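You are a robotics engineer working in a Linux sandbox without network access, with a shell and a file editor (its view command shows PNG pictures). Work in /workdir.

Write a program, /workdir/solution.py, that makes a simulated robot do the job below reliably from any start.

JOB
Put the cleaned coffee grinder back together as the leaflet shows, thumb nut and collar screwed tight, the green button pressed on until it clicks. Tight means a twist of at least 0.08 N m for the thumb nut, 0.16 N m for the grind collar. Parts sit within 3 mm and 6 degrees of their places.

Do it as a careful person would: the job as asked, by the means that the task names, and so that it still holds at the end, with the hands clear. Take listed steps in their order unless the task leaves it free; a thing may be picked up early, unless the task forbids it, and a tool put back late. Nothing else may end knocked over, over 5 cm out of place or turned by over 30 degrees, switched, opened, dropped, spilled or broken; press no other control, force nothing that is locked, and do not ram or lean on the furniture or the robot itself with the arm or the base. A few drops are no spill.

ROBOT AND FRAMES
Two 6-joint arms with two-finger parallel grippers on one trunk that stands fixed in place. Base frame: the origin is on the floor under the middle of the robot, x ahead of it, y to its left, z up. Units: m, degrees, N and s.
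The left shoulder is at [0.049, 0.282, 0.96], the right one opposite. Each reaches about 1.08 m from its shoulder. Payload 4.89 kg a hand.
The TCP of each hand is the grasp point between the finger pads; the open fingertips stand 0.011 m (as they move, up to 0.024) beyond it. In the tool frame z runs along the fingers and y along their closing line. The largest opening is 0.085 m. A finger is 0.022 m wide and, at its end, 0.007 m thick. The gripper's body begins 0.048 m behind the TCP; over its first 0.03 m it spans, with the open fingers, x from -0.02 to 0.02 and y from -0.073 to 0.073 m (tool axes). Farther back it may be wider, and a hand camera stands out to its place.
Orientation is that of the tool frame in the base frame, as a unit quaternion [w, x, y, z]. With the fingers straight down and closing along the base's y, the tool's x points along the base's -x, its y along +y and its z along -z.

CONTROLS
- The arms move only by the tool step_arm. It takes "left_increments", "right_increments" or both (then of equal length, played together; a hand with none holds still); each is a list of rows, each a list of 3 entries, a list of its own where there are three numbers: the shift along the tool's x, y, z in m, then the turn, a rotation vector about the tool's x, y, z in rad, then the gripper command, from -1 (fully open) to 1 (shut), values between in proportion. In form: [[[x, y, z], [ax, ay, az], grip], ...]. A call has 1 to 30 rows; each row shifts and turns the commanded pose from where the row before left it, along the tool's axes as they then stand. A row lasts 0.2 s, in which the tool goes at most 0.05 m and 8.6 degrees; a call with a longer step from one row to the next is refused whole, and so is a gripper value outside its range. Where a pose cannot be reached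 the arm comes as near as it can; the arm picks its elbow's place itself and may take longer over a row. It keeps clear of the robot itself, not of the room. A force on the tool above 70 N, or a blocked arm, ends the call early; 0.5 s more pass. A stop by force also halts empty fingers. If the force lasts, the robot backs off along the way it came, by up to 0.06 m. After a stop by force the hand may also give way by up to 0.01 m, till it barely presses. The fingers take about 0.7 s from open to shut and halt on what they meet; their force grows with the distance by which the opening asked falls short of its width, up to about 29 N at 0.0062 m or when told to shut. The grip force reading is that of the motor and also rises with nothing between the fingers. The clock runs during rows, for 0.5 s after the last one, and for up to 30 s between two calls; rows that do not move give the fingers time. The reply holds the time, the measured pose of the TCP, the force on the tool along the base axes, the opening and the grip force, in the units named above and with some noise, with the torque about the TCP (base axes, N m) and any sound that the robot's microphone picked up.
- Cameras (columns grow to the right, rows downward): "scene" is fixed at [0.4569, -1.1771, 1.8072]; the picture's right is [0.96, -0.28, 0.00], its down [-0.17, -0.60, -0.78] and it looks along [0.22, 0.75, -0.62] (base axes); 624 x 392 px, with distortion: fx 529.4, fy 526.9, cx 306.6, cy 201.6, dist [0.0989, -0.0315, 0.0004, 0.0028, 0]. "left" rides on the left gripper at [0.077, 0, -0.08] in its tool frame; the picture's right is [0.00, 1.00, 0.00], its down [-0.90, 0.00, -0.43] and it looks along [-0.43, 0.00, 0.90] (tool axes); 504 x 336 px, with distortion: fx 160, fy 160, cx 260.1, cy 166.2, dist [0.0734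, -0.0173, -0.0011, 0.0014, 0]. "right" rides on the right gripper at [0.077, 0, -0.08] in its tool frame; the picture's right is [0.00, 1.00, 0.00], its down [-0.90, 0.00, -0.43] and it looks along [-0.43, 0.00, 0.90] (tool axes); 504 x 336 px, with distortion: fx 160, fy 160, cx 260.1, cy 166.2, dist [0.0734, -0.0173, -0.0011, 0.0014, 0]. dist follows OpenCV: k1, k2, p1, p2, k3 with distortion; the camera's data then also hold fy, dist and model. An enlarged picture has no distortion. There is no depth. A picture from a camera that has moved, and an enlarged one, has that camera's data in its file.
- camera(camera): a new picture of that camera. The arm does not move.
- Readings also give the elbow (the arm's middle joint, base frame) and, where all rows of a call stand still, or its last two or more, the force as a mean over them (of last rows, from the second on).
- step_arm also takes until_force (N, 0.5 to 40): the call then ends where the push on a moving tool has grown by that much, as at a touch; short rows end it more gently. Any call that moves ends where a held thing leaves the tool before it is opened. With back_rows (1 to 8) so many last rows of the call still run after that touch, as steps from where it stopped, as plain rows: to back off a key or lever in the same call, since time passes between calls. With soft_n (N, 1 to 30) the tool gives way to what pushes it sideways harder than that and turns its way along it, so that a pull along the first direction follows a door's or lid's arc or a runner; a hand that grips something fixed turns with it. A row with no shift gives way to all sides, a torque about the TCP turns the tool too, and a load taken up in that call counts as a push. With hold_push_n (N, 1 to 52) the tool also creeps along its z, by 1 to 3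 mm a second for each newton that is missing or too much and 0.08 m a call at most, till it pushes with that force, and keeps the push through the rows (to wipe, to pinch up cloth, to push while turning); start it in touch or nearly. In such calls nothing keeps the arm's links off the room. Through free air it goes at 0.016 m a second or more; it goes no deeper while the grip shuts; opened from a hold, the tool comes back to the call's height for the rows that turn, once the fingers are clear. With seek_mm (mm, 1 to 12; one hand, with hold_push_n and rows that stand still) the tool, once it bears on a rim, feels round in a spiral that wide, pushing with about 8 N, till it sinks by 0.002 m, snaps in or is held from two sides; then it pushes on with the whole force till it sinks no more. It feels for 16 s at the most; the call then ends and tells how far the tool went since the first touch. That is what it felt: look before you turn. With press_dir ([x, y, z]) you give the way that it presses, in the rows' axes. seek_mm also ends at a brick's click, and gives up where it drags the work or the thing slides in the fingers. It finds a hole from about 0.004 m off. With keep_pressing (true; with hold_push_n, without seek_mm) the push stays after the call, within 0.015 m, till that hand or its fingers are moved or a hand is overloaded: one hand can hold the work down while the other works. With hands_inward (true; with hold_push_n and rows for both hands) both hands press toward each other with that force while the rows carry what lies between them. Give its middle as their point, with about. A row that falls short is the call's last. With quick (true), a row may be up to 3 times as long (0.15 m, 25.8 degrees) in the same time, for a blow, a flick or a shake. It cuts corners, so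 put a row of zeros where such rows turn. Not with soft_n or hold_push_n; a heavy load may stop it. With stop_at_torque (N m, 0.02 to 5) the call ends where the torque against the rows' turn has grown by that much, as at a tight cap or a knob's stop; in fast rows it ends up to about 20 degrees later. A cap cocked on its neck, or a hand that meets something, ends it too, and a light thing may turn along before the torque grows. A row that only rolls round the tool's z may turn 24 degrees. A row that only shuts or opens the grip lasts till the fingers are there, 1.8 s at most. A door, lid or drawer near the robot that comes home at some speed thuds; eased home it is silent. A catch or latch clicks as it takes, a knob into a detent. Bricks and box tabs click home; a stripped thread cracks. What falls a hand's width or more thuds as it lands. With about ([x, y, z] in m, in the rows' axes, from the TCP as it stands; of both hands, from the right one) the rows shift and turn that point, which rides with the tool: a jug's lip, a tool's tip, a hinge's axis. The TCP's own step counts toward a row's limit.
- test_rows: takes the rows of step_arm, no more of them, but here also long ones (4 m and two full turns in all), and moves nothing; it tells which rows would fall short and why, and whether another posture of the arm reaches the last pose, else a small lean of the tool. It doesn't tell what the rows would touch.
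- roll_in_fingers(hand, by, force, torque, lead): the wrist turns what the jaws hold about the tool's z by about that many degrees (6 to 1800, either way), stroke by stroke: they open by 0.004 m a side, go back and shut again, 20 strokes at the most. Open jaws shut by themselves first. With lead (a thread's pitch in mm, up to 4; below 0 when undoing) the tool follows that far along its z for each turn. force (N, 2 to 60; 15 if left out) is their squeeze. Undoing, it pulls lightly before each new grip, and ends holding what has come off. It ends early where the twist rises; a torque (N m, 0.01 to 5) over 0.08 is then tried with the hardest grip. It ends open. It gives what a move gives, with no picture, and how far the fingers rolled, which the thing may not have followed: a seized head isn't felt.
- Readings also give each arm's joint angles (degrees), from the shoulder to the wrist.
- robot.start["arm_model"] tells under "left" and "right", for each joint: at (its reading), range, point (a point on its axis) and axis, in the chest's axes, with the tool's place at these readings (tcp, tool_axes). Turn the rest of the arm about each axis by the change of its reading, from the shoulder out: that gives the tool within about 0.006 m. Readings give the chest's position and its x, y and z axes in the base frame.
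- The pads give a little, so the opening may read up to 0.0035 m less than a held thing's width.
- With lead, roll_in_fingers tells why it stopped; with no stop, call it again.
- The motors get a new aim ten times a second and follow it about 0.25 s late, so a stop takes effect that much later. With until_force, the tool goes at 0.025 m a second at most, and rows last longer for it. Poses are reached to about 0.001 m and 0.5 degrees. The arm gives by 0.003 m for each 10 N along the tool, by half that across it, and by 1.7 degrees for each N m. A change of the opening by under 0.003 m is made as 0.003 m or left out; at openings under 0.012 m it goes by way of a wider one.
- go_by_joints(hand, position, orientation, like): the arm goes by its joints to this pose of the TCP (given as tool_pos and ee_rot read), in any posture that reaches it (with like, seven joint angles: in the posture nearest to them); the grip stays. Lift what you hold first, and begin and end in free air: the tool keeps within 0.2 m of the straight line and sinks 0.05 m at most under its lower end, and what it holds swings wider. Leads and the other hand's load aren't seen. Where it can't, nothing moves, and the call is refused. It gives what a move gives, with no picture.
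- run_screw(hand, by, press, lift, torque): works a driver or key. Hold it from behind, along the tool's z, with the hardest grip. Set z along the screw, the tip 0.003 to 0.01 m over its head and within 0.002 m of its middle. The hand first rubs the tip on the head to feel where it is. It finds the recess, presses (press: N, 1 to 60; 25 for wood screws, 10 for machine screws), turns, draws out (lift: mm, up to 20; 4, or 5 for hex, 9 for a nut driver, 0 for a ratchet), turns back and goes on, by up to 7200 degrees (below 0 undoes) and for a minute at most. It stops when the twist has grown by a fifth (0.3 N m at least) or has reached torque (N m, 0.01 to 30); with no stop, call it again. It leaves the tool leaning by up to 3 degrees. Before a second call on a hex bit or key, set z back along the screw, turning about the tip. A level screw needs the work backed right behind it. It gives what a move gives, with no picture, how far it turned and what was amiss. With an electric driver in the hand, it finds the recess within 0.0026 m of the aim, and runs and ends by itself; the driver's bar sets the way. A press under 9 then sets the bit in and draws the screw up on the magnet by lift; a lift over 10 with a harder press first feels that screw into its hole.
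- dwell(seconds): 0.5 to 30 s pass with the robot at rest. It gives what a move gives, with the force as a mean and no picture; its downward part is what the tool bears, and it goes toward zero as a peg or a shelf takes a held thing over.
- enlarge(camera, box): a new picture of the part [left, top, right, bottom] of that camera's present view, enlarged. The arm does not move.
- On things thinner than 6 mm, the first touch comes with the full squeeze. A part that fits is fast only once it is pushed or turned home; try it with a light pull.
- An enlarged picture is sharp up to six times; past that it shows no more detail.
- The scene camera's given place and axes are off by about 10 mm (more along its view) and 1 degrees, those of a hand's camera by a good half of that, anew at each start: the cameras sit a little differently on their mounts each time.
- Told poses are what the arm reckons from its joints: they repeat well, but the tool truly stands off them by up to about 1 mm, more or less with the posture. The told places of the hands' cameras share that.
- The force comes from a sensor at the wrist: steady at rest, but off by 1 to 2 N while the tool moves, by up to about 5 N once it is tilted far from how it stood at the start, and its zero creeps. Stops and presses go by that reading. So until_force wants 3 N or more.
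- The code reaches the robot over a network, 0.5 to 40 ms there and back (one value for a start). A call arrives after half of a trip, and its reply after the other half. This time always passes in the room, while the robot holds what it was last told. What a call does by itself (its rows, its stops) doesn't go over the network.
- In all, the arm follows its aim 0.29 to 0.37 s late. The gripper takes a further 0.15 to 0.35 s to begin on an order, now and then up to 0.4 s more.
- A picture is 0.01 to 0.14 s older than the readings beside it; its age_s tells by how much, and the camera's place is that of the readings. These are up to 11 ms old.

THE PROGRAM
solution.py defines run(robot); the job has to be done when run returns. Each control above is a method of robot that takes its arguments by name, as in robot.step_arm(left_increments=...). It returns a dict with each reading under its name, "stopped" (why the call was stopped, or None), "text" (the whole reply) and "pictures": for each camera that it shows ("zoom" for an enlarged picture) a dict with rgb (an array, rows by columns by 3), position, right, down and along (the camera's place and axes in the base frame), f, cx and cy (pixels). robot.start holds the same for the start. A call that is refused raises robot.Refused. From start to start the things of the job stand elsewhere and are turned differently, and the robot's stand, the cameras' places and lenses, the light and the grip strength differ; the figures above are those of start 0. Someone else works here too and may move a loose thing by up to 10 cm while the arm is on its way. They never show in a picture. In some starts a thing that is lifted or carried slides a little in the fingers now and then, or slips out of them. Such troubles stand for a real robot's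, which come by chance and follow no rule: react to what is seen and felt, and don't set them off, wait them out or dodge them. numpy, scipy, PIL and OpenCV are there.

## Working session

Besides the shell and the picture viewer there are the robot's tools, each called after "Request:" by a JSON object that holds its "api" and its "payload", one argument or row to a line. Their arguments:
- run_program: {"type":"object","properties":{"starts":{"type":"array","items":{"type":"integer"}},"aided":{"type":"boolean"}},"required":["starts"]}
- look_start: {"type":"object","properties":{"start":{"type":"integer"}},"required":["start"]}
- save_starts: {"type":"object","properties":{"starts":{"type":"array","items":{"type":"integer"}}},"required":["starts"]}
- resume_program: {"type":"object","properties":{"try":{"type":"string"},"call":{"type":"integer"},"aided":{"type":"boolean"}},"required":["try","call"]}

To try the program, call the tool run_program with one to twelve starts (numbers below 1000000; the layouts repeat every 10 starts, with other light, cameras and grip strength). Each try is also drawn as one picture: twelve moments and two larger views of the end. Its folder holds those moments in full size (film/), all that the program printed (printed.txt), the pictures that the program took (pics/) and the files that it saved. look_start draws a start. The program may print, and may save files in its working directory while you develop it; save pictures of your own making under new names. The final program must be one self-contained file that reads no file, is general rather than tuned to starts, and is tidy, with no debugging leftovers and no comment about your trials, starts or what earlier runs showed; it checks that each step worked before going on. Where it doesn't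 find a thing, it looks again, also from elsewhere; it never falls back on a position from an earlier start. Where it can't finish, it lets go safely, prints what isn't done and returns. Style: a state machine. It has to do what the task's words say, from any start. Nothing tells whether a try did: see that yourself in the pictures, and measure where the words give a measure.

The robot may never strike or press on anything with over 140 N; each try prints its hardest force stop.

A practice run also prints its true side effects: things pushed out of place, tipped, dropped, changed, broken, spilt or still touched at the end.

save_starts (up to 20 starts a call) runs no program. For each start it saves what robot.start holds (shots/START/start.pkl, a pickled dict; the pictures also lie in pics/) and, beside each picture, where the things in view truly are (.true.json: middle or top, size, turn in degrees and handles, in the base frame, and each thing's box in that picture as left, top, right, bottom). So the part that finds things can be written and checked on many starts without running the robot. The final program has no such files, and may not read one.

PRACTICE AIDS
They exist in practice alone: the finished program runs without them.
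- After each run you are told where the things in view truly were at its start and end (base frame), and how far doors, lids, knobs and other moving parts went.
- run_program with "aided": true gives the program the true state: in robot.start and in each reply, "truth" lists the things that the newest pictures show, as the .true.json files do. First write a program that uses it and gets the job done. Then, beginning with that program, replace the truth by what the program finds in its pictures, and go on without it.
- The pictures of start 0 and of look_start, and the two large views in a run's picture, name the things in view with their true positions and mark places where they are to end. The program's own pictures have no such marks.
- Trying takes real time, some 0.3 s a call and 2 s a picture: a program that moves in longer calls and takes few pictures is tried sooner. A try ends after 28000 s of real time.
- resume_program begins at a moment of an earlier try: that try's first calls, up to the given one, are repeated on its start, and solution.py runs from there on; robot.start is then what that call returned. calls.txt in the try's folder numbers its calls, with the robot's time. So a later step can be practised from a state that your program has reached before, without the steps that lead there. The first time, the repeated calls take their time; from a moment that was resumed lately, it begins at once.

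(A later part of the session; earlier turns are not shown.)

```bash
cd /workdir && sed -n 1,375p src/40_plan.py
```

```text
# ---------------------------------------------------------------- planning

MOST_LEAN, MOST_TURN = 70, 108
RELAY_COST, SLIDE_COST, BLIND_COST, HOPELESS = 4.0, 5.0, 3.0, 20.0
SLIDE_HOVER, TOUCH_HOVER, CUP_SLIDE = 0.05, 0.03, 30
CROSSING_HEIGHT, OPEN_HEIGHT, BERTH = 0.096, 1.19, 0.013
BOWS = np.vstack([0 * UP] + [out * radial(np.arange(0, 360, 45)) for out in (0.025, 0.06, 0.12)])


def hand_spheres(opening):
    """Spheres (x, y, z, radius) in the tool frame: those of the fingertips and those of the rest."""
    half, tip = opening / MM / 2, fingertip_reach(opening) / MM
    tips = [(x, half + 3.5, tip - z, 3.5) for x in (-8, 0, 8) for z in (3.2, 12, 23, 34)]
    tips += [(0, half + 7, tip - z, 6.5) for z in (13, 24)]
    links = np.vstack([np.linspace((7, half + 8, tip - 38, 7), (7, half + 26, tip - 51, 7), 3),
                       np.linspace((5, half + 26, tip - 51, 8), (5, 55 + half / 6, -64 - half / 1.85, 9), 4)[1:],
                       np.linspace((14, half + 7, tip - 44, 6), (14, 13, -77, 6), 4)])
    rest = np.vstack([links, links * (-1, 1, 1, 1), (0, 20, -70, 21), (0, 12, -100, 31), (-44, 8, -88, 15), (-44, 8, -104, 15)])
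    middle = [(82, 0, -91, 21), (58, 0, -108, 14)] + [(0, 0, -z, 41) for z in (122, 160, 200)]
    mirror = np.array([1, -1, 1, 1])
    return np.vstack([tips, tips * mirror]) * MM, np.vstack([rest, rest * mirror, middle]) * MM


def stack(frames):
    return np.array([frame.p for frame in frames]), np.array([frame.R for frame in frames])


def tool_angles(frame):
    return Rotation.from_matrix(frame.R @ tool_axes(0, 0)).as_euler("ZYX", True)


def angle_change(a, b, about=0.0):
    """The change of the tool's angles between two frames, with the turn about the vertical nearest to `about`."""
    return wrap(tool_angles(b) - tool_angles(a) - (about, 0, 0)) + (about, 0, 0)


def blend(a, b, rows, change):
    shares = np.arange(1, rows + 1) / rows
    turns = Rotation.from_euler("ZYX", tool_angles(a) + np.outer(shares, change), True).as_matrix() @ tool_axes(0, 0)
    return [Frame(a.p + (b.p - a.p) * share, R) for share, R in zip(shares, turns)]


@dataclass
class Load:
    """A part in the fingers, with its frame in the tool frame."""
    part: Part
    frame: Frame
    squash: float = 0  # the share of its width by which it is squeezed

    def solid(self, tool):
        return self.part.solid(tool @ self.frame)

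    def edges(self, eye):
        rows, across = self.part.edges(eye), self.frame.R[1]
        rows[:, POINT] -= np.outer(rows[:, POINT] @ across * self.squash, across)
        return rows

    def spheres(self):
        rings = [np.c_[radial(np.arange(0, 360, 30)) * (r1 - 2) + UP * z, np.full(12, 2)]
                 for _, r1, z0, z1 in self.part.tubes for z in np.linspace(z0 + 2, z1 - 2, 2 + (z1 - z0) // 18)]
        spheres = np.vstack(rings) * MM
        return np.c_[self.frame.out(spheres[:, :3]), spheres[:, 3]]


def grasps(part, grips=()):
    """The ways to hold a part from above: each a grip, and the tool frame in the frame of the part."""
    for grip, lean in itertools.product(grips or part.grips, LEANS):
        axes, tip = tool_axes(0, lean), fingertip_reach(grip.width * MM)
        lead = np.clip(0.4 * lean, -6, 6) * (not grip.offset) if grip.width else 8.5 * np.sign(lean)
        contact, corner = axes @ (lead * MM, 0, tip), axes @ (np.sign(lean) * 11 * MM, 0, tip)
        slant = 0.01 * np.tan(np.radians(lean)) * bool(grip.offset)
        grasp = Frame(np.array([slant - contact[0], grip.offset * MM, grip.height * MM - corner[2]]), axes)
        if not grip.width or keeps_off(part, grip, grasp):
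            yield replace(grip, lean=lean, cost=grip.cost + ((lean + 3) / 25) ** 2), grasp


def keeps_off(part, grip, grasp):
    """Whether only the fingertips touch the part."""
    spheres = hand_spheres(grip.width * MM)[1]
    return (part.solid(grasp.inverse()).distance(spheres[:, :3]) > spheres[:, 3]).all()


def fallen_grasps(part, before, after):
    """The ways to hold a part that is to go from one tilt to another: by its waist, or by its two ends."""
    width, height, offset = (*part.waist, 0)[:3]
    least, most = max(before, after) - MOST_LEAN + 2, min(before, after) + MOST_LEAN
    leans = np.arange(least, most, 5 if before - after > 95 else 10).round()
    for depths, lean, aside in itertools.product((range(3, 14), [2.5]), np.r_[leans, -leans], {offset, -offset}):
        pads = grid(span(6, 1), [0], depths)
        axes, ups = tool_axes(0, lean), turn("y", -np.sign(lean) * np.array([before, after])) @ UP
        corners = height * UP + (pads[:, None] + [(-8, 0, -3), (8, 0, -3)]) @ axes.T
        taken, put = (corners @ ups.T).min(1).T - 3 + [[part.lift(before) / MM], [part.lift(after) / MM]]
        blocked = (taken < 0.5) | bool(offset) & (part.solid(Frame()).distance(corners * MM).min(1) < 4 * MM)
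        costs = (13 - pads[:, 2] + np.abs(pads[:, 0]) / 2 - np.minimum(put, 0)) / 8 + HOPELESS * blocked
        best = costs.argmin()
        grip = Grip(width, taken[best], squash=part.grips[0].squash, cost=costs[best], lean=lean, drop=max(-put[best], 0))
        grasp = Frame(np.array([0, aside, height]) * MM + axes @ (pads[best] * MM - fingertip_reach(width * MM) * UP), axes)
        if keeps_off(part, grip, grasp):
            yield grip, grasp
    if abs(before - 90) < 5 and abs(after - 90) < 5 and part.height < FULL_OPENING:
        beyond = min(part.radius - 1.5 * MM, 0.03 - part.radius) - fingertip_reach(part.height)
        grasp = Frame(np.array([0, -beyond, part.height / 2]), turn("x", 90))
        yield Grip(part.height / MM, 1.5, cost=2), Frame(R=turn("z", 90)) @ grasp


def spins(frame, angles):
    return [frame @ Frame(R=R) for R in turn("z", angles)]


@dataclass
class Station:
    """Where a part is taken or put: its frame there and its shifts on the way in, the last one first."""
    frame: Frame
    track: list
    taking: bool = False
    keyed: bool = False


@dataclass
class Room:
    """Where things stand, as far as it is known."""
    grinder: Frame = None
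    leaflet: Frame = None
    wall: Frame = None
    loose: dict = field(default_factory=dict)
    fitted: tuple = ()
    misses: Counter = field(default_factory=Counter)  # how often each grip has failed

    @property
    def counter(self):
        return self.grinder.p[2]

    @property
    def missing(self):
        return [part for part in LEAFLET_ORDER if part not in self.fitted and part not in self.loose]

    def seat(self, part):
        return self.grinder @ Frame(np.array(part.seat) * MM)

    def seat_station(self, part, grip):
        clear = max(part.entry + 12, part.height / MM - grip.height + 12)
        track = [(0, 0, grip.release), (0, 0, (grip.release + clear) / 2), (0, 0, clear)]
        if part is CUP:
            track += [(CUP_SLIDE, 0, 0), (CUP_SLIDE, 0, 18)]
        return Station(self.seat(part), np.array(track) @ self.grinder.R.T * MM, keyed=part is RING)

    def at_step(self, part):
        """The room as it will be when it is this part's turn."""
        before = LEAFLET_ORDER[:LEAFLET_ORDER.index(part)]
        return replace(self.without(before), fitted=before)

    def solids(self, without=None):
        solids = [Solid(self.grinder, GRINDER_BOXES, () if without is CHAMBER else GRINDER_TUBES)]
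        solids += [part.solid(self.seat(part)) for part in self.fitted if part is not without]
        solids += [Solid(frame, tubes=part.tubes, margin=4 * MM) for part, frame in self.loose.items() if part is not without]
        if self.leaflet:
            solids.append(leaflet_solid(self.leaflet))
        return solids

    def edges(self, eye):
        """The edges in sight of the grinder and of the part that bears the next one, in the grinder's frame."""
        seats = {part: Frame(np.array(part.seat) * MM) for part in self.fitted}
        groups = {None: np.vstack([rim_edges(), housing_edges(eye), plate_edges(eye, BUTTON not in seats)])}
        for part in [part for part in self.fitted if part.bears][-1:]:
            groups[part] = part.edges(seats[part].into(eye))
            groups[part][:, POINT] += seats[part].p
        return np.vstack([rows[~hidden(rows[:, POINT], eye, [p.solid(seats[p]) for p in seats if p is not owner])]
                          for owner, rows in groups.items()])

    def clearance(self, points, solids):
        gap = points[..., 2] - self.counter
        if self.wall:
            gap = np.minimum(gap, -self.wall.into(points)[..., 0] - 5 * MM)
        for solid in solids:
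            near = np.linalg.norm(points - solid.frame.p, axis=-1) < solid.size + 0.1
            gap[near] = np.minimum(gap[near], solid.distance(points[near]))
        return gap

    def inset(self, points):
        """How far points lie behind the counter's front edge."""
        return self.wall.into(points)[..., 0] + COUNTER_DEPTH

    def places(self, middle, depth, width, step=2 * MM):
        """A grid on the counter round the grinder that spans so far to either side of a point."""
        places = grid(middle[0] + span(depth, step), middle[1] + span(width, step), [self.counter])
        places = places[np.abs(self.inset(places) - COUNTER_DEPTH / 2) < COUNTER_DEPTH / 2 - 5 * MM]
        return places[Solid(self.grinder, GRINDER_BOXES[:1]).distance(places + 7 * MM * UP) > 4 * MM]

    def free_spots(self, part):
        """Bare places on the counter, well apart, the roomy ones between the arms and away from the edge first."""
        spots, chosen = grid(np.arange(0.6, 0.92, 0.02), self.grinder.p[1] + span(0.5, 0.02), [self.counter]), []
        flat = np.min([solid.distance(spots) for solid in self.solids(part)], 0) - part.extent
        merit = np.minimum(flat, np.minimum(self.inset(spots) / 2, 0.07)) - 0.1 * np.abs(spots[:, 1]) - 0.1 * spots[:, 0]
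        bare = (flat > 0.025) & (self.inset(spots) > 0.07)
        for spot in spots[bare][np.argsort(-merit[bare])]:
            if all(np.linalg.norm(spot - other) > 0.07 for other in chosen):
                chosen.append(spot)
        return chosen

    def without(self, parts):
        return replace(self, loose={part: frame for part, frame in self.loose.items() if part not in parts})

    def can_slide_grinder(self, goal):
        rim = grid(np.linspace(-60, 140, 11), span(70, 17.5), [14]) * MM
        points = np.vstack([frame.out(rim) for frame in slide(self.grinder, goal, 6)])
        clear = all(solid.distance(points).min() > min(solid.distance(self.grinder.out(rim)).min(), 0.012)
                    for solid in self.solids()[1 + len(self.fitted):])
        return clear and self.wall.into(points)[:, 0].max() < -0.02 and self.inset(goal.out(rim)).min() > 0.02


def slide(a, b, steps):
    return [Frame(a.p + (b.p - a.p) * share, turn("z", wrap(b.yaw - a.yaw) * share) @ a.R)
            for share in np.arange(1, steps + 1) / steps]


def loose_station(part, grip, frame, taking):
    clear = (part.height - grip.height * MM if frame.upright or grip.offset else 1.3 * part.radius) + 0.025
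    heights = [0 if taking else (3 + grip.drop) * MM, clear / 2, clear]
    return Station(frame, np.outer(heights, frame.R[:, 2] if grip.offset else UP), taking)


class Planner:
    """Judges tool poses for one arm and finds ways between them."""

    def __init__(self, arm, room, without=None):
        self.kinematics, self.room, self.solids = arm.kinematics, room, room.solids(without)

    def costs(self, p, R, opening, load=None, berth=0.0):
        """A cost for each tool pose: 0 with room and reach to spare, infinite where it cannot be taken."""
        spare, _, roll, (centre, knuckle, forearm_end, elbow) = self.kinematics.solve(p, R)
        lean = np.degrees(np.arccos(np.clip(-R[:, 2, 2], -1, 1)))
        cost = 3 * ramp(spare, 0.04, 0.008) ** 2 + ramp(np.abs(roll), 160, 173) + 2 * ramp(lean, 40, MOST_LEAN) ** 2
        cost[(spare < 0.008) | (np.abs(roll) > 173) | (lean > MOST_LEAN)] = np.inf
        alive = np.isfinite(cost)
        if not alive.any():
            return cost
        tips, rest = hand_spheres(opening)
        groups = [(tips, -0.001, 0.0), (rest, 0.002, 0.014)] + ([(load.spheres(), 0.005, 0.015)] if load else [])
        groups = [(p[alive, None] + spheres[:, :3] @ R[alive].swapaxes(1, 2), spheres[:, 3], least, ample)
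                  for spheres, least, ample in groups]
        arm = np.stack([centre, knuckle, *np.linspace(forearm_end, elbow, 6)], 1)[alive]
        for points, radii, least, ample in groups + [(arm, 0.06, 0.005, 0.03)]:
            gap = (self.room.clearance(points, self.solids) - radii).min(1)
            cost[alive] += np.where(gap < least + np.resize(berth, len(p))[alive], np.inf, 2 * ramp(gap, ample, least) ** 2)
        return cost

    def station_costs(self, station, grip, grasp):
        """For each spin of the part, the worst cost of the tool's poses along the station's track."""
        p, R = stack([frame @ grasp for frame in spins(station.frame, SPINS)])
        slant = np.abs(R[:, 2, 1]) * station.frame.lying
        worst = np.where(slant > slant.min() + 0.06, np.inf, 0.0)
        stops = [(shift, grip.wide if station.taking else grip.slack) for shift in station.track]
        if station.taking and station.frame.p[2] > self.room.counter + CROSSING_HEIGHT:
            stops.append((station.track[0], grip.width * MM))
        for shift, opening in stops:
            alive = np.isfinite(worst)
            if alive.any():
                worst[alive] = np.maximum(worst[alive], self.costs(p[alive] + shift, R[alive], opening))
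        if station.taking and np.isfinite(worst.min()):
            sight = np.linspace(station.frame.p + 6 * MM * UP, p + station.track[-1] + R @ CAMERA_MOUNT.p, 24)
            worst += BLIND_COST * (self.room.clearance(sight, self.solids).min(0) < 4 * MM)
            worst += (wrap(SPINS, grip.period) / 15) ** 2 if grip.period else 0
        return worst

    def vantage(self, hover, opening, load):
        """A pose near the hovering one from which the camera sees the seat of the held part."""
        shifts = np.unique([radial(angle) * out + UP * rise for angle in range(0, 360, 45)
                            for out in (0, 0.02, 0.04, 0.07, 0.1) for rise in (0, 0.02, 0.05)], axis=0)
        poses = [hover.shifted(shift) for shift in shifts]
        points = self.room.seat(load.part).out(radial(np.arange(0, 360, 20)) * load.part.radius)
        covered = [hidden(points, pose.out(CAMERA_MOUNT.p), [hand_solid(pose, opening), load.solid(pose)]).mean()
                   for pose in poses]
        costs = (self.costs(*stack(poses), opening, load) + 20 * np.linalg.norm(shifts, axis=1) + 6 * np.array(covered)
                 + ramp(self.room.inset(hover.p + shifts), 0.1, 0))
        return poses[costs.argmin()] if np.isfinite(costs.min()) else hover

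    def lookout(self, part, frame, views):
        """A cost and a pose for a slanting look at a part: at one of its ends if it lies, and not as in the views."""
        middle, options = part.middle(frame), grid(*[span(0.18, 0.06)] * 2, (0.08, 0.14, 0.22), range(0, 360, 45), (0, 20))
        p, R = middle + options[:, :3], tool_axes(*options[:, 3:].T)
        local = ((middle + radial(np.arange(0, 360, 90)) * part.extent)[None] - p[:, None]) @ R
        framed = (unit(CAMERA_MOUNT.into(local))[..., 2] > 0.78).all(1)
        framed[framed] = ~hidden(local[framed], CAMERA_MOUNT.p, [hand_solid(Frame(), FULL_OPENING)]).any(1)
        p, R = p[framed], R[framed]
        rays = p + R @ CAMERA_MOUNT.p - middle
        sight = middle + np.linspace(0.1, 1, 24)[:, None, None] * rays
        costs = (self.costs(p, R, FULL_OPENING, berth=BERTH) + 15 * np.linalg.norm(rays, axis=1)
                 + 12 * np.abs(unit(rays)[:, 2] - 0.75) - 4 * np.abs(unit(rays) @ (frame.R[:, 2] * LEVEL))
                 + 3 * BLIND_COST * ramp(self.room.clearance(sight, self.solids).min(0), part.radius, 0)
                 + sum(4 * ramp(unit(rays) @ unit(view.camera.p - middle), 0.5, 1) for view in views))
        return costs.min(), Frame(p[costs.argmin()], R[costs.argmin()])

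    def yaw_change(self, a, b):
        """The turn about the vertical from one pose to another that the wrist's roll allows."""
        _, pan, roll, _ = self.kinematics.solve(*stack([a, b]))
        return np.diff(pan + roll)[0]

    def leg(self, a, b, bow, per_row=1):
        """Frames from one pose to another, so many to a row, on a way whose middle is shifted by the bow."""
        change = angle_change(a, b, self.yaw_change(a, b))
        length = np.linalg.norm(b.p - a.p) + np.linalg.norm(bow)
        count = per_row * int(max(length / TRAVEL_STEP, np.linalg.norm(change) / TURN_STEP, 3 * bow.any()) + 1)
        return [frame.shifted(4 * i * (count - i) / count ** 2 * bow) for i, frame in enumerate(blend(a, b, count, change), 1)]

    def way_out(self, start, opening, load):
        """The nearest pose over or behind the start that counts as free."""
        back = unit((self.kinematics.base - start.p) * LEVEL)
        steps = sorted(itertools.product(np.arange(0, 0.09, 0.005), (0, 0.005, 0.015, 0.03)), key=lambda s: s[0] + 3 * s[1])
        poses = [start.shifted(rise * UP + draw * back) for rise, draw in steps]
        return poses[np.isfinite(self.costs(*stack(poses), opening, load)).argmax()]

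    def retreat(self, start, opening, load):
        """Poses half a row apart that lead up and then back into the open, as far as the way is free."""
        back, slopes = unit((self.kinematics.base - start.p) * LEVEL), np.linspace(0, np.pi / 2, 7)
        steps = (np.outer(np.cos(slopes), UP) + np.outer(np.sin(slopes), back)) * TRAVEL_STEP / 2
        poses = [start]
        while poses[-1].p[2] < OPEN_HEIGHT or (self.kinematics.base - poses[-1].p) @ back > 0.45:
            options = [poses[-1].shifted(step) for step in steps]
            costs = np.minimum(self.costs(*stack(options), opening, load, BERTH), self.costs(*stack(options), opening, load) + 3)
            costs += slopes * (0.3 if poses[-1].p[2] < OPEN_HEIGHT else -0.3)
            if not np.isfinite(costs.min()):
                break
            poses.append(options[costs.argmin()])
        return poses

    def floor(self, opening, load):
        """The TCP's height from which the hand and its load pass over all loose parts."""
        return self.room.counter + CROSSING_HEIGHT + (np.hypot(*load.frame.p[::2]) if load else fingertip_reach(opening))

    def route(self, start, goal, opening, load):
        """The shortest free way, or None. If it can, it crosses over the loose parts and keeps a load over the counter."""
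        def length(pair):
            a, b = ups[pair[0]].p, downs[pair[1]].p
            low = max(self.floor(opening, load) - min(a[2], b[2]), 0) * (np.linalg.norm((a - b)[:2]) > 0.05)
            return sum(pair) * TRAVEL_STEP / 2 + np.linalg.norm(a - b) + 5 * low

        def overhangs(option):
            bow, a, b = option[0], ups[option[1][0]].p, downs[option[1][1]].p
            insets = self.room.inset(np.array([start.p, goal.p, a, b, (a + b) / 2 + bow]))
            return bool(load) and insets.min() < min(*insets[:2], 0.1) - 0.02

        limit = min(self.costs(*stack([start, goal]), opening, load).max() + 1.5, 9)
        ups, downs = (self.retreat(end, opening, load) for end in (start, goal))
        pairs = sorted(itertools.product(range(0, len(ups), 2), range(0, len(downs), 2)), key=length)
        for bow, (up, down) in sorted(itertools.product(BOWS, pairs), key=overhangs):
            across = self.leg(ups[up], downs[down], bow)
            p, R = stack(self.leg(ups[up], downs[down], bow, 3))
            berth = np.minimum(np.linalg.norm([p - start.p, p - goal.p], axis=2).min(0) / 3, BERTH)
            if self.costs(p, R, opening, load, berth).max() <= limit:
                return ups[2:up + 1:2] + across + downs[:down:2][::-1]
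        return None


@dataclass
class Move:
    """Which arm takes a part, how it holds it, and the spot where it sets it down if not on its seat."""
    cost: float = np.inf
    arm: "Arm" = None
    part: Part = None
    grip: Grip = None
    grasp: Frame = None
    spot: Frame = None


def cheapest(*moves):
    return min([Move(), *moves], key=lambda move: move.cost)


def direct_move(room, arms, part, source, spot=None):
    best = Move()
    ways = grasps(part) if source.upright or not part.waist else fallen_grasps(part, source.tilt, spot.tilt)
    for (grip, grasp), arm in itertools.product(ways, arms):
        if grip.cost >= min(best.cost, HOPELESS):
```

```bash
cd /workdir && cat dev/lib.py | head -120; cat dev/py; grep -n "_FIT" src/*.py | head -5; sed -n 1,95p src/25_parts.py
```

```text
import glob,sys,os,pickle,time
exec(''.join(open(f).read() for f in sorted(glob.glob('/workdir/src/*.py'))))
sys.path.insert(0,'/workdir/dev')
from mont import mont
np.set_printoptions(precision=2,suppress=True,linewidth=190)
NOM=Frame(np.array([.077,0,-.08]),Rotation.from_matrix(np.array([[0,1,0],[-.9028,0,-.43],[-.43,0,.9028]]).T).as_matrix())
NAMES={'button':'start button','cup':'grounds cup','paddle':'paddle wheel','cone':'cone burr','nut':'thumb nut','ring':'ring burr','gasket':'gasket','collar':'grind collar','hopper':'bean hopper','guard':'finger guard','lid':'hopper lid'}
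def draw(v,P,s=2,g=.6,col=(0,255,0)):
    a=(255*(np.clip(v.image[:,:,::-1],0,255)/255.)**g).astype(np.uint8);a=cv2.resize(a,None,fx=s,fy=s,interpolation=cv2.INTER_CUBIC)
    for u in v.project(P) if len(P) else []: cv2.circle(a,tuple(np.round((np.clip(u,-99,9999)+.5)*s-.5).astype(int).tolist()),1,col,-1)
    return a
def survey(s,tags=('tile',)):
    D,T,S=pickle.load(open(f'/workdir/keep/s{s}.pkl','rb'));M=pickle.load(open('/workdir/keep/mounts.pkl','rb'));V=[]
    for d in D:
        h=d[1]
        if d[0] in tags:
            tool=Frame(np.array(d[3][h+'_tool_pos']),told_camera(d[2]).R@NOM.R.T)
            v=View(d[2],tool@Frame(*M[s,h]),[hand_solid(tool,.085)]);v.hand=h;v.tag=d[0];V.append(v)
    tr={k:Frame(np.r_[T[n]['centre'][:2],.822],turn('z',T[n]['yaw'])) for k,n in NAMES.items()}
    b=T['grinder body'];R=turn('z',b['yaw']-90);tr['body']=Frame(np.r_[b['centre'][:2],.822]-.04*R[:,0],R)
    b=T['leaflet'];tr['leaflet']=Frame(np.r_[b['centre'][:2],.822],turn('z',b['yaw']-90))
    return V,tr,S
def true_room(s):
    V,tr,S=survey(s,());room=Room(tr['body']);f=f'/workdir/keep/room{s}.pkl'
    if not os.path.exists(f):
        V=survey(s,('full',))[0];L=find_leaflet(V,room.grinder);pickle.dump((L.p,L.R),open(f,'wb'))
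    room.leaflet=Frame(*pickle.load(open(f,'rb')));room.wall=Frame(*pickle.load(open(f'/workdir/keep/wall{s}.pkl','rb')))
    room.loose={p:Frame(tr[k].p,tr[k].R@turn('z',90)) for k,p in zip(NAMES,LEAFLET_ORDER)}
    return room,S
exec(open('/workdir/dev/rec.py').read().split("_RESUME = None")[0].split("class _Rec")[0]+"\ndef _load"+open('/workdir/dev/rec.py').read().split("_RESUME = None")[0].split("def _load")[1])
class Obj: pass
def rec(run):
    return pickle.load(open(glob.glob(f'/workdir/runs/{run}*')[0]+'/rec.pkl','rb'))
def fake_job(R,data):
    rb=Obj();rb.start=R['start'];job=Obj();job.robot=rb;job.arms=[Arm(rb,'left'),Arm(rb,'right')];vars(job).update(_load(data,job));return job
def true_frames(T):
    tr={n:Frame(np.r_[t['centre'][:2],t['foot_top_z'][0]],turn('z',t['yaw'])) for n,t in T.items() if 'foot_top_z' in t}
    if 'start button' in tr: tr['green button']=tr['start button']
    b=T['grinder body'];R=turn('z',b['yaw']-90);tr['body']=Frame(np.r_[b['centre'][:2],.822]-.04*R[:,0],R);return tr
def rview(R,n):
    d=[v for v in R['views'] if v['n']==n][0];cam=Frame(*d['cam']);tool=cam@Frame(*d['mount']).inverse()
    v=View(dict(d['pic'],rgb=cv2.imdecode(d['pic']['rgb'],1)),cam,[hand_solid(tool,d['opening'])]);v.tool=tool;v.job=fake_job(R,d['job']);v.d=d
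    v.truth=true_frames(d['truth']) if d['truth'] else None;return v
def overlay(v,edges,frame,s=1,g=.45):
    return draw(v,v.outline(edges,frame)[0],s,g)
def roommap(room,z=(.008,.03,.1),px=.0025,half=.65):
    X=np.arange(1.15,.5,-px);Y=room.grinder.p[1]+np.arange(half,-half,-px);im=np.full((len(X),len(Y),3),255,np.uint8)
    for k,h in enumerate(z):
        P=grid(X,Y,[room.counter+h]);im[(room.clearance(P,room.solids())<0).reshape(len(X),-1)]=200-70*k
    im[(room.inset(P)<0).reshape(len(X),-1)]=(200,200,255);return im
def saved(run,state,key,k=0):
    R=rec(run);S=[s for s in R['saves'] if s[0]==state and (str(key) in s[1] or key==s[4])][k];job=fake_job(R,S[2])
    for arm,a in zip(job.arms,S[3]): vars(arm).update(_load(a,job))
    return job
def tool_of(r,h): return Frame(np.array(r[h+'_tool_pos']),Rotation.from_quat(np.roll(r[h+'_ee_rot'],-1)).as_matrix())
def trace(run,a,b,name,h):
    for e in rec(run)['log']:
        r=e['reply']
        if a<=e['n']<=b and h+'_tool_pos' in r:
            t=[t for t in r.get('truth') or [] if t['name']==name];T=tool_of(r,h)
            print(e['n'],e['state'][:8],T.p/MM,tool_angles(T).round(),r[h+'_grip_width'],r[h+'_grasp_force'],r[h+'_wrist_force'],*((T.into(t[0]['centre'])/MM,t[0]['tilt'],t[0]['foot_top_z']) if t else ()))
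def views_of(pat,state,last=True):
    """yield (run, view) for the last view of each visit of a state"""
    import re
    for d in sorted(glob.glob(f'/workdir/runs/{pat}')):
        R=pickle.load(open(d+'/rec.pkl','rb'));V=R['views']
        for a,b in zip(V,V[1:]+[None]):
            if re.search(state,a['state']) and not (last and b and b['n']==a['n']+1 and b['state']==a['state']):
                v=rview(R,a['n']);v.tag=f"{d.split('start')[-1]}:{a['n']}";yield v
def label(im,t):
    cv2.putText(im,t,(3,18),0,.6,(0,255,255),1);return im
def show(F,W=300): mont(F,'/tmp/m.png',min(len(F),1520//W),1,(W,W*2//3))
def matched(v,edges,frame,g=.4):
    P,N,C=v.outline(edges,frame);U=v.project(P);o,f=v.find_edges(U,N,C,3);a=draw(v,[],1,g)
    for u,ok in zip(U,f&(abs(o)<1.3)): cv2.circle(a,tuple(np.round(u).astype(int).tolist()),1,(0,255,0) if ok else (0,0,255),-1)
    return a
#!/bin/sh
# run stdin as python with lib imported
cd /workdir/dev; (echo "from lib import *"; cat) > /workdir/dev/_tmp$$.py; python3 _tmp$$.py "$@"; rm _tmp$$.py
src/10_base.py:22:SIGHTING_SCORE, POOR_FIT, FAIR_FIT, CLEAR_FIT, GOOD_FIT = 0.15, 0.33, 0.45, 0.6, 0.86
src/35_find.py:124:    if quality < (FAIR_FIT if unmoved else CLEAR_FIT) * (1 if expected.upright else 0.6):
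src/35_find.py:179:def locate(views, edges, expected, shifts, tilted, freedom, enough=GOOD_FIT):
src/35_find.py:193:            best = other if merit(other) > best[1] + 1 - GOOD_FIT else best
src/60_job.py:206:        if quality < POOR_FIT:


# ---------------------------------------------------------------- the grinder and its parts

@dataclass(frozen=True)
class Grip:
    """A way to hold a part, in mm."""
    width: float        # what the fingers close on
    height: float       # that of the fingers' lowest corner
    offset: float = 0   # from the part's axis to the wall that is pinched
    release: float = 0  # how far over its seat the fingers have to let the part go
    squash: float = 0   # by how much a soft part gives
    period: float = 0   # the angle between the spins at which it holds best
    cost: float = 0
    lean: float = 0     # of the hand against the part's axis
    drop: float = 0     # how far under the part the fingertips stand as it is set down

    @property
    def wide(self):
        return min(FULL_OPENING, (self.width + self.squash + 16) * MM)

    @property
    def slack(self):
        return (self.width + self.squash + 9) * MM


@dataclass(frozen=True)
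class Part:
    """A round part. Its frame lies in the middle of its foot; all sizes are in mm."""
    name: str
    tubes: tuple
    faces: tuple = ()       # circles seen from above: radius, height, contrast
    soles: tuple = ()       # circles seen from below
    bodies: tuple = ()      # what makes up its outline
    tint: str = "any"       # the colour that it shows however it lies
    band: tuple = ()        # colour, radius and height of marks that tell its ends apart
    rests: tuple = ()       # the tilts at which it may lie after a fall
    waist: tuple = ()       # width, height and offset of where it is held to be turned over
    colours: tuple = ()     # colour, radius, height and half the arc's angle about the near side
    seat: tuple = (0, 0, 0)  # its place in the grinder's frame
    entry: float = 0        # how far over its seat it first meets the grinder
    grips: tuple = ()
    proud: float = 0        # how far over its seat it stands until it is pressed or screwed home
    pitch: float = 0        # of its thread, if it is screwed on
    torque: float = 0       # the twist (N m) at which it counts as tight
    bears: bool = False     # whether later parts are centred on it

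    @property
    def radius(self):
        return max(tube[1] for tube in self.tubes) * MM

    @property
    def height(self):
        return max(tube[3] for tube in self.tubes) * MM

    @property
    def extent(self):
        return max(self.radius, self.height / 2)

    def middle(self, frame):
        return frame.out(UP * self.height / 2)

    def lift(self, tilt):
        """How high the middle of its foot is when it touches the ground at a tilt."""
        corners = [corner for body in self.bodies for corner in body.profile] + [face[:2] for face in self.faces]
        return (corners @ radial(tilt - 90)[:2]).max(initial=0) * MM

    def resting(self, place, tilt, yaw):
        """Its frame when it lies over a place, with its top tilted towards the yaw."""
        axes = turn("z", yaw) @ turn("y", tilt)
        return Frame(place + self.lift(tilt) * UP - axes[:, 2] * LEVEL * self.height / 2, axes)

    def solid(self, frame):
        return Solid(frame, tubes=self.tubes)

    def edges(self, eye):
        circles = self.faces if eye[2] > self.height else self.soles if eye[2] < 0 else ()
        rows = [arc(radius, height, 0, 360, contrast) for radius, height, contrast in circles]
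        for body in self.bodies:
            outline = body.outline(eye, [circle[:2] for circle in circles])
            for other in self.bodies:
                if other is not body:
                    points = outline[:, None, POINT]
                    steps = np.arange(-0.06 if other.contrast == body.contrast else 0, 0.061, 2 * MM)
                    outline = outline[~other.contains(points + unit(eye - points) * steps[:, None]).any(1)]
            rows.append(outline)
        return np.vstack(rows)


def drum(contrast, radius, foot, top, rounding=0.0):
    shoulder = ((radius - 0.3 * rounding, top - 0.3 * rounding), (radius - rounding, top)) if rounding else ()
    return Body(contrast, ((radius, foot), (radius, top - rounding), *shoulder))


FINGERTIPS = Grip(0, 0)
```

```bash
cd /workdir && sed -n 95,241p src/25_parts.py
```

```text
FINGERTIPS = Grip(0, 0)
BUTTON = Part(
    "green button", tubes=((0, 11, 0, 15),), soles=((4.1, 0, DARK),), bodies=(drum(GREEN, 11, 0, 15, 2.5),),
    tint="green", band=("not green", 2, 0), rests=(88, 180), waist=(22, 6),
    colours=(("green", 7, 15, 180), ("not green", 19, 8, 180)),
    seat=(121.5, 52, 14), entry=8, grips=(Grip(22, 2.5),), proud=1)
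CUP = Part(
    "grounds cup", tubes=((26, 28, 0, 70), (0, 28, 0, 2)), faces=((26.4, 70, DARK), (28, 70, BRIGHT)),
    soles=((27.5, 0, ANY),), bodies=(Body(ANY, ((27.5, 0), (28, 70))),),
    band=("black", 12, 70), rests=(90, 180), waist=(55, 35),
    colours=(("grey", 20, 70, 180), ("black", 23, 70, 180), ("not black", 31, 70, 70), ("wood", 35, 0, 60)),
    seat=(86, 0, 14), entry=6,
    grips=(Grip(55, 42), Grip(55, 55, cost=0.7), Grip(6, 50, 25, cost=2), Grip(6, 50, -25, cost=2)))
PADDLE = Part(
    "paddle wheel", tubes=((4.3, 21, 0, 8), (4.3, 9, 0, 12)), faces=((4.28, 12, DARK), (9, 12, BRIGHT)),
    soles=((4.28, 0, DARK),), bodies=(drum(ANY, 21, 0, 3.5),), tint="white", rests=(180,), waist=(41, 3),
    colours=(("white", 15, 4, 180), ("white", 6.6, 12, 180), ("wood", 28, 2, 180)),
    seat=(0, 0, 150), entry=40, grips=(Grip(41, 0.3, release=17, period=60), Grip(18, 8.5, release=2, cost=4)))
CONE = Part(
    "cone burr", tubes=((4.3, 13.5, 0, 8), (4.3, 11.5, 0, 18)), faces=((4.28, 18, DARK), (9, 18, ANY)),
    soles=((4.28, 0, DARK), (13.4, 0, ANY)), bodies=(Body(ANY, ((13.4, 0), (12.1, 9), (9, 18))),),
    tint="grey", rests=(90, 180), waist=(26.5, 5),
    colours=(("white", 6.6, 18, 180), ("wood", 18, 0, 100), ("wood", 24, 9, 180)),
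    seat=(0, 0, 162), entry=28, grips=(Grip(26.5, 0.3, release=6),))
NUT = Part(
    "thumb nut", tubes=((3.3, 9.5, 0, 14),), faces=((3.2, 14, DARK), (9.5, 14, ANY)), bodies=(drum(ANY, 9.5, 0, 14),),
    soles=((4.25, 0, ANY), (9.5, 0, ANY)), tint="vivid", rests=(90, 180), waist=(19, 7),
    colours=(("vivid", 6.5, 14, 180), ("not vivid", 18, 7, 180)),
    seat=(0, 0, 180), entry=10, grips=(Grip(19, 2),), proud=6, pitch=1, torque=0.08)
RING = Part(
    "ring burr", tubes=((15.4, 21.5, 0, 26), (15.4, 25, 0, 12)), faces=((15.4, 26, DARK), (19, 26, BRIGHT)),
    soles=((15.4, 0, DARK), (19, 0, BRIGHT)), bodies=(drum(DARK, 21.3, 0, 26),),
    tint="black", band=("red", 23, 5), rests=(90, 180), waist=(44, 15),
    colours=(("white", 17.2, 26, 180), ("black", 21.5, 22, 50), ("not white", 9, 26, 180)),
    seat=(0, 0, 158), entry=36, grips=(Grip(42.5, 13),), bears=True)
GASKET = Part(
    "gasket", tubes=((16, 25, 0, 11),), faces=((15.85, 11, ANY), (24.85, 11, ANY)), bodies=(drum(ANY, 24.8, 0, 11),),
    soles=((21.5, 0, ANY), (24.8, 0, ANY), (15.85, 5, ANY)), tint="orange", rests=(180,), waist=(36, 6),
    colours=(("orange", 20.5, 11, 180), ("not orange", 33, 5, 180)),
    seat=(0, 0, 179), entry=15, grips=(Grip(36, 0.3, release=7.5, squash=14),), bears=True)
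COLLAR = Part(
    "grind collar", tubes=((26, 30, 0, 50),), faces=((26, 50, ANY),), bodies=(drum(ANY, 30, 0, 50),),
    soles=((26, 0, ANY),), tint="black", band=("ticks", 30, 9), rests=(90, 180), waist=(60, 25),
    colours=(("black", 26, 50, 180), ("black", 17, 50, 180), ("black", 5, 50, 180), ("black", 27, 15, 60),
             ("not black", 35, 0, 100), ("not black", 35, 50, -100)),
    seat=(0, 0, 150), entry=44, grips=(Grip(60, 26),), proud=4.5, pitch=2, torque=0.16, bears=True)
HOPPER = Part(
    "bean hopper", tubes=((52, 55, 42, 85), (41, 55, 33, 43), (31, 45, 23, 33), (22, 34, 13, 23), (19, 23, 0, 14)),
    faces=((55, 85, ANY), (52, 85, ANY), (22.1, 14, DARK)), bodies=(Body(ANY, ((23, 14), (55, 42), (55, 85))),),
    colours=(("black", 20.3, 14, 180), ("not black", 28, 20, 180), ("not black", 42, 34, 180), ("wood", 54, 60, 180)),
    rests=(55, 90), seat=(0, 0, 190), entry=10, grips=(Grip(4, 62, 53), Grip(4, 62, -53)), bears=True)
GUARD = Part(
    "finger guard", tubes=((0, 18, 0, 22), (0, 25, 21, 26), (0, 16, 21, 30), (0, 6.5, 0, 55)),
    bodies=(drum(DARK, 18.4, 0, 7), drum(DARK, 21, 7, 10), Body(DARK, ((25, 22), (25, 24), (7, 33))),
            drum(DARK, 6.8, 33, 55, 1.5)),
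    colours=(("black", 21, 24, 180), ("black", 12, 27, 180), ("not black", 30, 24, -100), ("not black", 30, 0, 100)),
    tint="black", rests=(121,), waist=(42, 8.5), seat=(0, 0, 197), entry=78, grips=(Grip(14, 33),))
LID = Part(
    "hopper lid", tubes=((47, 51, 0, 7), (0, 56, 7, 12), (0, 10.5, 7, 29)),
    bodies=(drum(DARK, 50.5, 0, 7), drum(DARK, 55.8, 7.5, 11.3, 1), drum(BRIGHT, 10.5, 27, 29, 1.5)),
    colours=(("black", 50, 11, 180), ("black", 35, 11, 180), ("white", 5, 29, 180), ("not black", 64, 8, 180)),
    tint="black", band=("white", 5, 29), rests=(159, 180), waist=(4, 1.5, 49),
    seat=(0, 0, 268), entry=8, grips=(Grip(21, 14),))
LEAFLET_ORDER = (BUTTON, CUP, PADDLE, CONE, NUT, RING, GASKET, COLLAR, HOPPER, GUARD, LID)

# The grinder's frame lies on the counter under its shaft, with x towards its front.
CAP_HEIGHT = 150
GRINDER_BOXES = ((-60, 140, -70, 70, 0, 14, 3), (-55.5, 55.5, -55.5, 55.5, 0, 150, 10), (50, 76, -12, 12, 106, 127, 0),
                 (61, 107, 29.5, 33.5, 0, 20, 0), (61, 107, -33.5, -29.5, 0, 20, 0))
GRINDER_TUBES = ((22, 25.7, 150, 166), (0, 4, 150, 190))
LEDGES = ((80, 0, 14), (115, 0, 14), (85, 50, 14), (85, -50, 14), (120, -45, 14))
CHAMBER = Part("burr chamber", tubes=GRINDER_TUBES, grips=(Grip(51, 151.5),))


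def rib_edges(eye):
    """The upper edges of the paddle wheel's six ribs, two of which lie along y."""
    return np.vstack([line(*(radial(angle) * radius + out + 8 * UP for radius in (11, 20)), out, BRIGHT, 8)
                      for angle in range(30, 360, 60) for out in radial(angle + np.array([-90, 90]))])


def rim_edges():
    """The chamber's rim: two arcs of seven straight pieces, with a slot on either side."""
    rows = []
    for middle in (0, 180):
        corners = middle + np.linspace(-77.25, 77.25, 8)
        for a, b in zip(corners, corners[1:]):
            for radius, contrast in ((25.65, BRIGHT), (22.35, DARK)):
                rows.append(line(radial(a) * radius, radial(b) * radius, radial((a + b) / 2), contrast, 6))
        for a, side in ((corners[0], -90), (corners[-1], 90)):
            rows.append(line(radial(a) * 25.65, radial(a) * 22.35, radial(a + side), BRIGHT, 3))
    rows = np.vstack(rows)
    rows[:, POINT] += 166 * MM * UP
    return rows


def housing_edges(eye):
    """The black cap's outline on the far sides, and the red housing's borders on the near ones."""
    rows = []
    for side in (0, 90, 180, 270):
        out, along = radial(side), radial(side + 90)
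        corner = ((out + along) * 34.3)[:2]
        for half, height, contrast, sign, limits in ((53.8, 148.7, DARK, -1, (50, 20)), (55.3, 142.3, GREY, 1, (72, 120)),
                                                     (55.3, 14, BRIGHT, 1, (72, 120))):
            if sign * (eye @ out / MM - limits[0]) > 0:
                middle = out * half + UP * height
                rows.append(line(middle - along * 34.3, middle + along * 34.3, out, contrast, 16))
            if sign * (eye @ radial(side + 45) / MM - limits[1]) > 0:
                rows.append(arc(half - 34.3, height, side + 10, side + 80, contrast, step=10, centre=corner))
    return np.vstack(rows)


def pin_edges(eye):
    pin = np.array(BUTTON.seat, float)
    near = heading(eye - pin * MM)
    rows = [arc(2.8, 22, 0, 360, ANY, step=12, centre=pin[:2])]
    for out in radial(near + np.array([-88, 88])):
        rows.append(line(pin + 4 * out + 2 * UP, pin + 4 * out + 7 * UP, out, BRIGHT, 6))
    return np.vstack(rows)


def plate_edges(eye, bare_pin):
    """The base plate's outline, its rails and the button's pin, as far as the housing leaves them in sight."""
    rows = [pin_edges(eye)] if bare_pin else []
    for side in (-1, 1):
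        for rail in (-31.5, 31.5):
            rows.append(line((62, rail + side * 1.9, 19.7), (106, rail + side * 1.9, 19.7), (0, side, 0), BRIGHT))
        rows.append(line((107, 30 * side, 19.7), (107, 33 * side, 19.7), (1, 0, 0), BRIGHT, 4))
    corners = np.array([(136, -66, 0), (136, 66, 0), (-56, 66, 0), (-56, -66, 0), (136, -66, 0)])
    for side, a, b in zip((0, 90, 180, 270), corners, corners[1:]):
        height = UP * (4 if (eye / MM - a) @ radial(side) > 4 else 10)
        rows.append(line(a + height, b + height, radial(side), GREY, 24, fillet=4))
    rows = np.vstack(rows)
    return rows[~hidden(rows[:, POINT], eye, [Solid(Frame(), GRINDER_BOXES[1:3])], 3 * MM)]


# The leaflet's frame lies in the middle of its lower edge, with x towards the reader.
LEAFLET_HALF_WIDTH, LEAFLET_LENGTH, LEAFLET_LEAN = 210, 300, 28


def leaflet_points(across, along):
    flat = grid([0], across, along) * MM
    return flat @ turn("y", -LEAFLET_LEAN).T


def leaflet_solid(frame):
    board = frame @ Frame(R=turn("y", -LEAFLET_LEAN))
    return Solid(board, ((-170, 0, -LEAFLET_HALF_WIDTH, LEAFLET_HALF_WIDTH, 0, LEAFLET_LENGTH, 0),), margin=8 * MM)
```

```bash
cd /workdir && cat src/30_vision.py
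```

```text
# ---------------------------------------------------------------- pictures

def told_camera(picture):
    axes = np.array([picture["right"], picture["down"], picture["along"]], float).T
    return Frame(np.array(picture["position"], float), Rotation.from_matrix(axes).as_matrix())


def sample(image, pixels, interpolation=cv2.INTER_LINEAR):
    flat = np.clip(pixels.reshape(-1, 2), -9, 9999).astype(np.float32)
    padded = np.resize(flat, (len(flat) // 1000 + 1, 1000, 2))
    values = cv2.remap(image, padded, None, interpolation, borderMode=cv2.BORDER_REPLICATE)
    return values.reshape(-1, *image.shape[2:])[:len(flat)].reshape(*pixels.shape[:-1], *image.shape[2:])


def ramp(value, none, full):
    return np.clip((value - none) / (full - none), 0, 1)


def colour_maps(image):
    """Colour classes by two ratios that hardly change with the light."""
    red, green, blue = np.moveaxis(image, -1, 0)
    redness, yellowness = (red - green) / (red + green + 4), (green - blue) / (green + blue + 4)
    grey = ramp(yellowness, 0.26, 0.16) * ramp(np.abs(redness - 0.05), 0.25, 0.15)
    deep = ramp(yellowness, 0.42, 0.54)
    return {"any": np.ones_like(grey),
            "grey": grey,
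            "white": grey * ramp(green, 14, 34),
            "black": np.maximum(grey * ramp(green, 70, 30), ramp(red, 16, 8)),
            "wood": ramp(yellowness, 0.16, 0.25) * ramp(yellowness, 0.66, 0.54) * ramp(np.abs(redness - 0.24), 0.2, 0.14),
            "vivid": np.maximum(deep * ramp(redness, 0.02, 0.1), ramp(redness, 0.38, 0.48)),
            "orange": deep * ramp(redness, 0.28, 0.35),
            "red": ramp(redness, 0.4, 0.5) * ramp(yellowness, 0.62, 0.5),
            "green": ramp(redness, -0.08, -0.22),
            "ticks": grey * ramp(green / (cv2.morphologyEx(green, cv2.MORPH_OPEN, np.ones((11, 11))) + 8), 1.5, 2.2)}


def edge_strength(change, contrast):
    return np.where(contrast.any(-1), np.maximum((change * contrast).sum(-1), 0), np.linalg.norm(change, axis=-1))


class View:
    """A picture, the place of its camera and the solids that hide things in it."""

    def __init__(self, picture, camera, blockers=()):
        self.camera, self.blockers = camera, list(blockers)
        self.focal = np.array([picture["f"], picture.get("fy", picture["f"])])
        self.centre = np.array([picture["cx"], picture["cy"]])
        self.distortion = picture.get("dist", (0.0, 0.0))
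        self.image = cv2.GaussianBlur(np.asarray(picture["rgb"], np.float32), (0, 0), 0.8)
        self.size = np.array(self.image.shape[1::-1])
        self.cache = {}

    def project(self, points):
        local = self.camera.into(points)
        flat = local[..., :2] / np.maximum(local[..., 2:], 1e-3)
        square = np.minimum((flat ** 2).sum(-1, keepdims=True), 4)
        return flat * (1 + self.distortion[0] * square + self.distortion[1] * square ** 2) * self.focal + self.centre

    def holds(self, pixels, border=4):
        return ((pixels > border) & (pixels < self.size - 1 - border)).all(-1)

    def pixels_per_metre(self, point):
        return self.focal[0] / max(self.camera.into(point)[2], 0.02)

    def slopes(self, blur):
        """Gradients of the colour's logarithm along the columns and the rows."""
        if blur not in self.cache:
            soft = cv2.GaussianBlur(np.log(self.image + 8), (0, 0), blur)
            self.cache[blur] = [cv2.Sobel(soft, -1, a, 1 - a) * blur / 8 for a in (1, 0)]
        return self.cache[blur]

    def colour(self, name):
        """How much each pixel has the named colour, from 0 to 1."""
        if name.startswith("not "):
            return 1 - self.colour(name[4:])
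        if name not in self.cache:
            self.cache.update(colour_maps(self.image))
        return self.cache[name]

    def share(self, name, points):
        """How much of each set of points in the picture shows the colour; 0 where most lie outside."""
        pixels = self.project(points)
        inside = self.holds(pixels, 0)
        return (sample(self.colour(name), pixels) * inside).sum(-1) / np.maximum(inside.sum(-1), 0.6 * inside.shape[-1])

    def outline(self, edges, frame):
        """The edge samples in sight: their points, their normals in the picture, their contrast."""
        eye = frame.into(self.camera.p)
        rows = edges(eye)
        across = unit(np.cross(rows[:, TANGENT], rows[:, POINT] - eye))
        across *= np.sign((across * rows[:, OUTWARD]).sum(1))[:, None]
        points = frame.out(rows[:, POINT] + across * rows[:, FILLET, None])
        pixels = self.project(points)
        along = unit(self.project(points + 1e-4 * rows[:, TANGENT] @ frame.R.T) - pixels)
        normal = np.stack([along[:, 1], -along[:, 0]], 1)
        normal *= np.sign((normal * (self.project(points + 1e-4 * across @ frame.R.T) - pixels)).sum(1))[:, None]
        seen = self.holds(pixels) & ~hidden(points, self.camera.p, self.blockers)
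        return points[seen], normal[seen], rows[seen, CONTRAST]

    def edge_support(self, edges, frame, shifts, blur):
        """For each shift of the frame and each edge sample, how well the picture's slopes agree (up to 1)."""
        points, normal, contrast = self.outline(edges, frame)
        if not len(points):
            return np.zeros((len(shifts), 0))
        pixels = self.project(points + shifts[:, None])
        dx, dy = (sample(slope, pixels) for slope in self.slopes(blur))
        outward = dx * normal[:, :1] + dy * normal[:, 1:]
        agreement = (outward ** 2).sum(-1) / ((dx ** 2 + dy ** 2).sum(-1) + 1e-9)
        strength = edge_strength(outward, contrast)
        return (2 * agreement - 1) * strength / (strength + 0.08)

    def find_edges(self, pixels, normal, contrast, reach):
        """The offset of the best edge along each normal, and whether there is one."""
        offsets = span(reach + 1.5, 0.5)
        colours = sample(self.image, pixels[:, None] + normal[:, None] * offsets[:, None], cv2.INTER_CUBIC)
        change, offsets = colours[:, 4:] - colours[:, :-4], offsets[3:-3]
        strength = edge_strength(change, contrast[:, None])
        before, here, after = strength[:, :-2], strength[:, 1:-1], strength[:, 2:]
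        peaks = here * (here >= before) * (here > after)
        best = np.arange(len(here)), (peaks / (1 + (offsets / reach) ** 2)).argmax(1)
        between = (before[best] - after[best]) / np.minimum(before[best] - 2 * here[best] + after[best], -1e-6)
        return offsets[best[1]] + 0.25 * np.clip(between, -1, 1), peaks[best] > 2.5


def best_shift(views, edges, frame, shifts, step):
    """The frame moved by that one of the shifts at which its edges are best supported."""
    columns = []
    for view in views:
        blur = max(1, round(0.6 * step * view.pixels_per_metre(frame.p)))
        columns.append(view.edge_support(edges, frame, shifts, blur))
    table = np.hstack(columns)
    score = table.sum(1) / max(table.shape[1], 20)
    return frame.shifted(shifts[score.argmax()]), float(score.max())


def fit_edges(views, edges, start, freedom, prior=None, reaches=(7, 4, 2.5, 2.5)):
    """Fits a frame so that its edges lie on those of the pictures.

    `freedom` holds how far it may plausibly be from the prior: three shifts (mm) and three
    turns (degrees). Returns the frame and the share of the edge samples that were matched.
    """
    prior, freedom = prior or start, np.array(freedom, float)
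    free = freedom > 0
    change = np.r_[(start.p - prior.p) / MM, np.degrees(Rotation.from_matrix(start.R @ prior.R.T).as_rotvec())]

    def misses(values):
        change[free] = values
        frame = prior.nudged(change)
        return np.concatenate([((view.project(frame.out(local)) - pixels) * normal).sum(1)
                               for view, local, pixels, normal in matches])

    for reach in reaches:
        frame, matches, total = prior.nudged(change), [], 0
        for view in views:
            points, normal, contrast = view.outline(edges, frame)
            if len(points):
                pixels = view.project(points)
                offset, found = view.find_edges(pixels, normal, contrast, reach)
                pixels = pixels + normal * offset[:, None]
                matches.append((view, frame.into(points[found]), pixels[found], normal[found]))
                total += len(points)
        if sum(len(match[1]) for match in matches) < 12:
            return start, 0.0
        tolerance = np.concatenate([np.full(len(local), max(1, MODEL_ERROR * view.pixels_per_metre(frame.out(local[0]))))
                                    for view, local, _, _ in matches if len(local)])
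        for width in (reach / 2, reach / 4):
            weight = 3 / np.sqrt(1 + (misses(change[free]) / width) ** 2) / reach / tolerance
            result = least_squares(lambda x: np.r_[misses(x) * weight, x / freedom[free]], change[free], method="lm")
            left_over = misses(result.x)
    return prior.nudged(change), float((np.abs(left_over) < tolerance).sum() / total)


def calibrate_on_fingers(pictures, nominal, opening):
    """The camera's true frame in the tool frame, and the quality of that fit."""
    views = [View(picture, nominal) for picture in pictures]
    rows = pad_edges(opening)
    tool = Frame()
    for half, step in ((24 * MM, 1.5 * MM), (2.5 * MM, 0.5 * MM)):
        tool, _ = best_shift(views, lambda eye: rows, tool, grid(*[span(half, step)] * 3), step)
    tool, quality = fit_edges(views, lambda eye: rows, tool, (9, 9, 9, 1, 1, 1), reaches=(9, 7, 5, 4, 2.5, 2.5))
    return tool.inverse() @ nominal, quality
```

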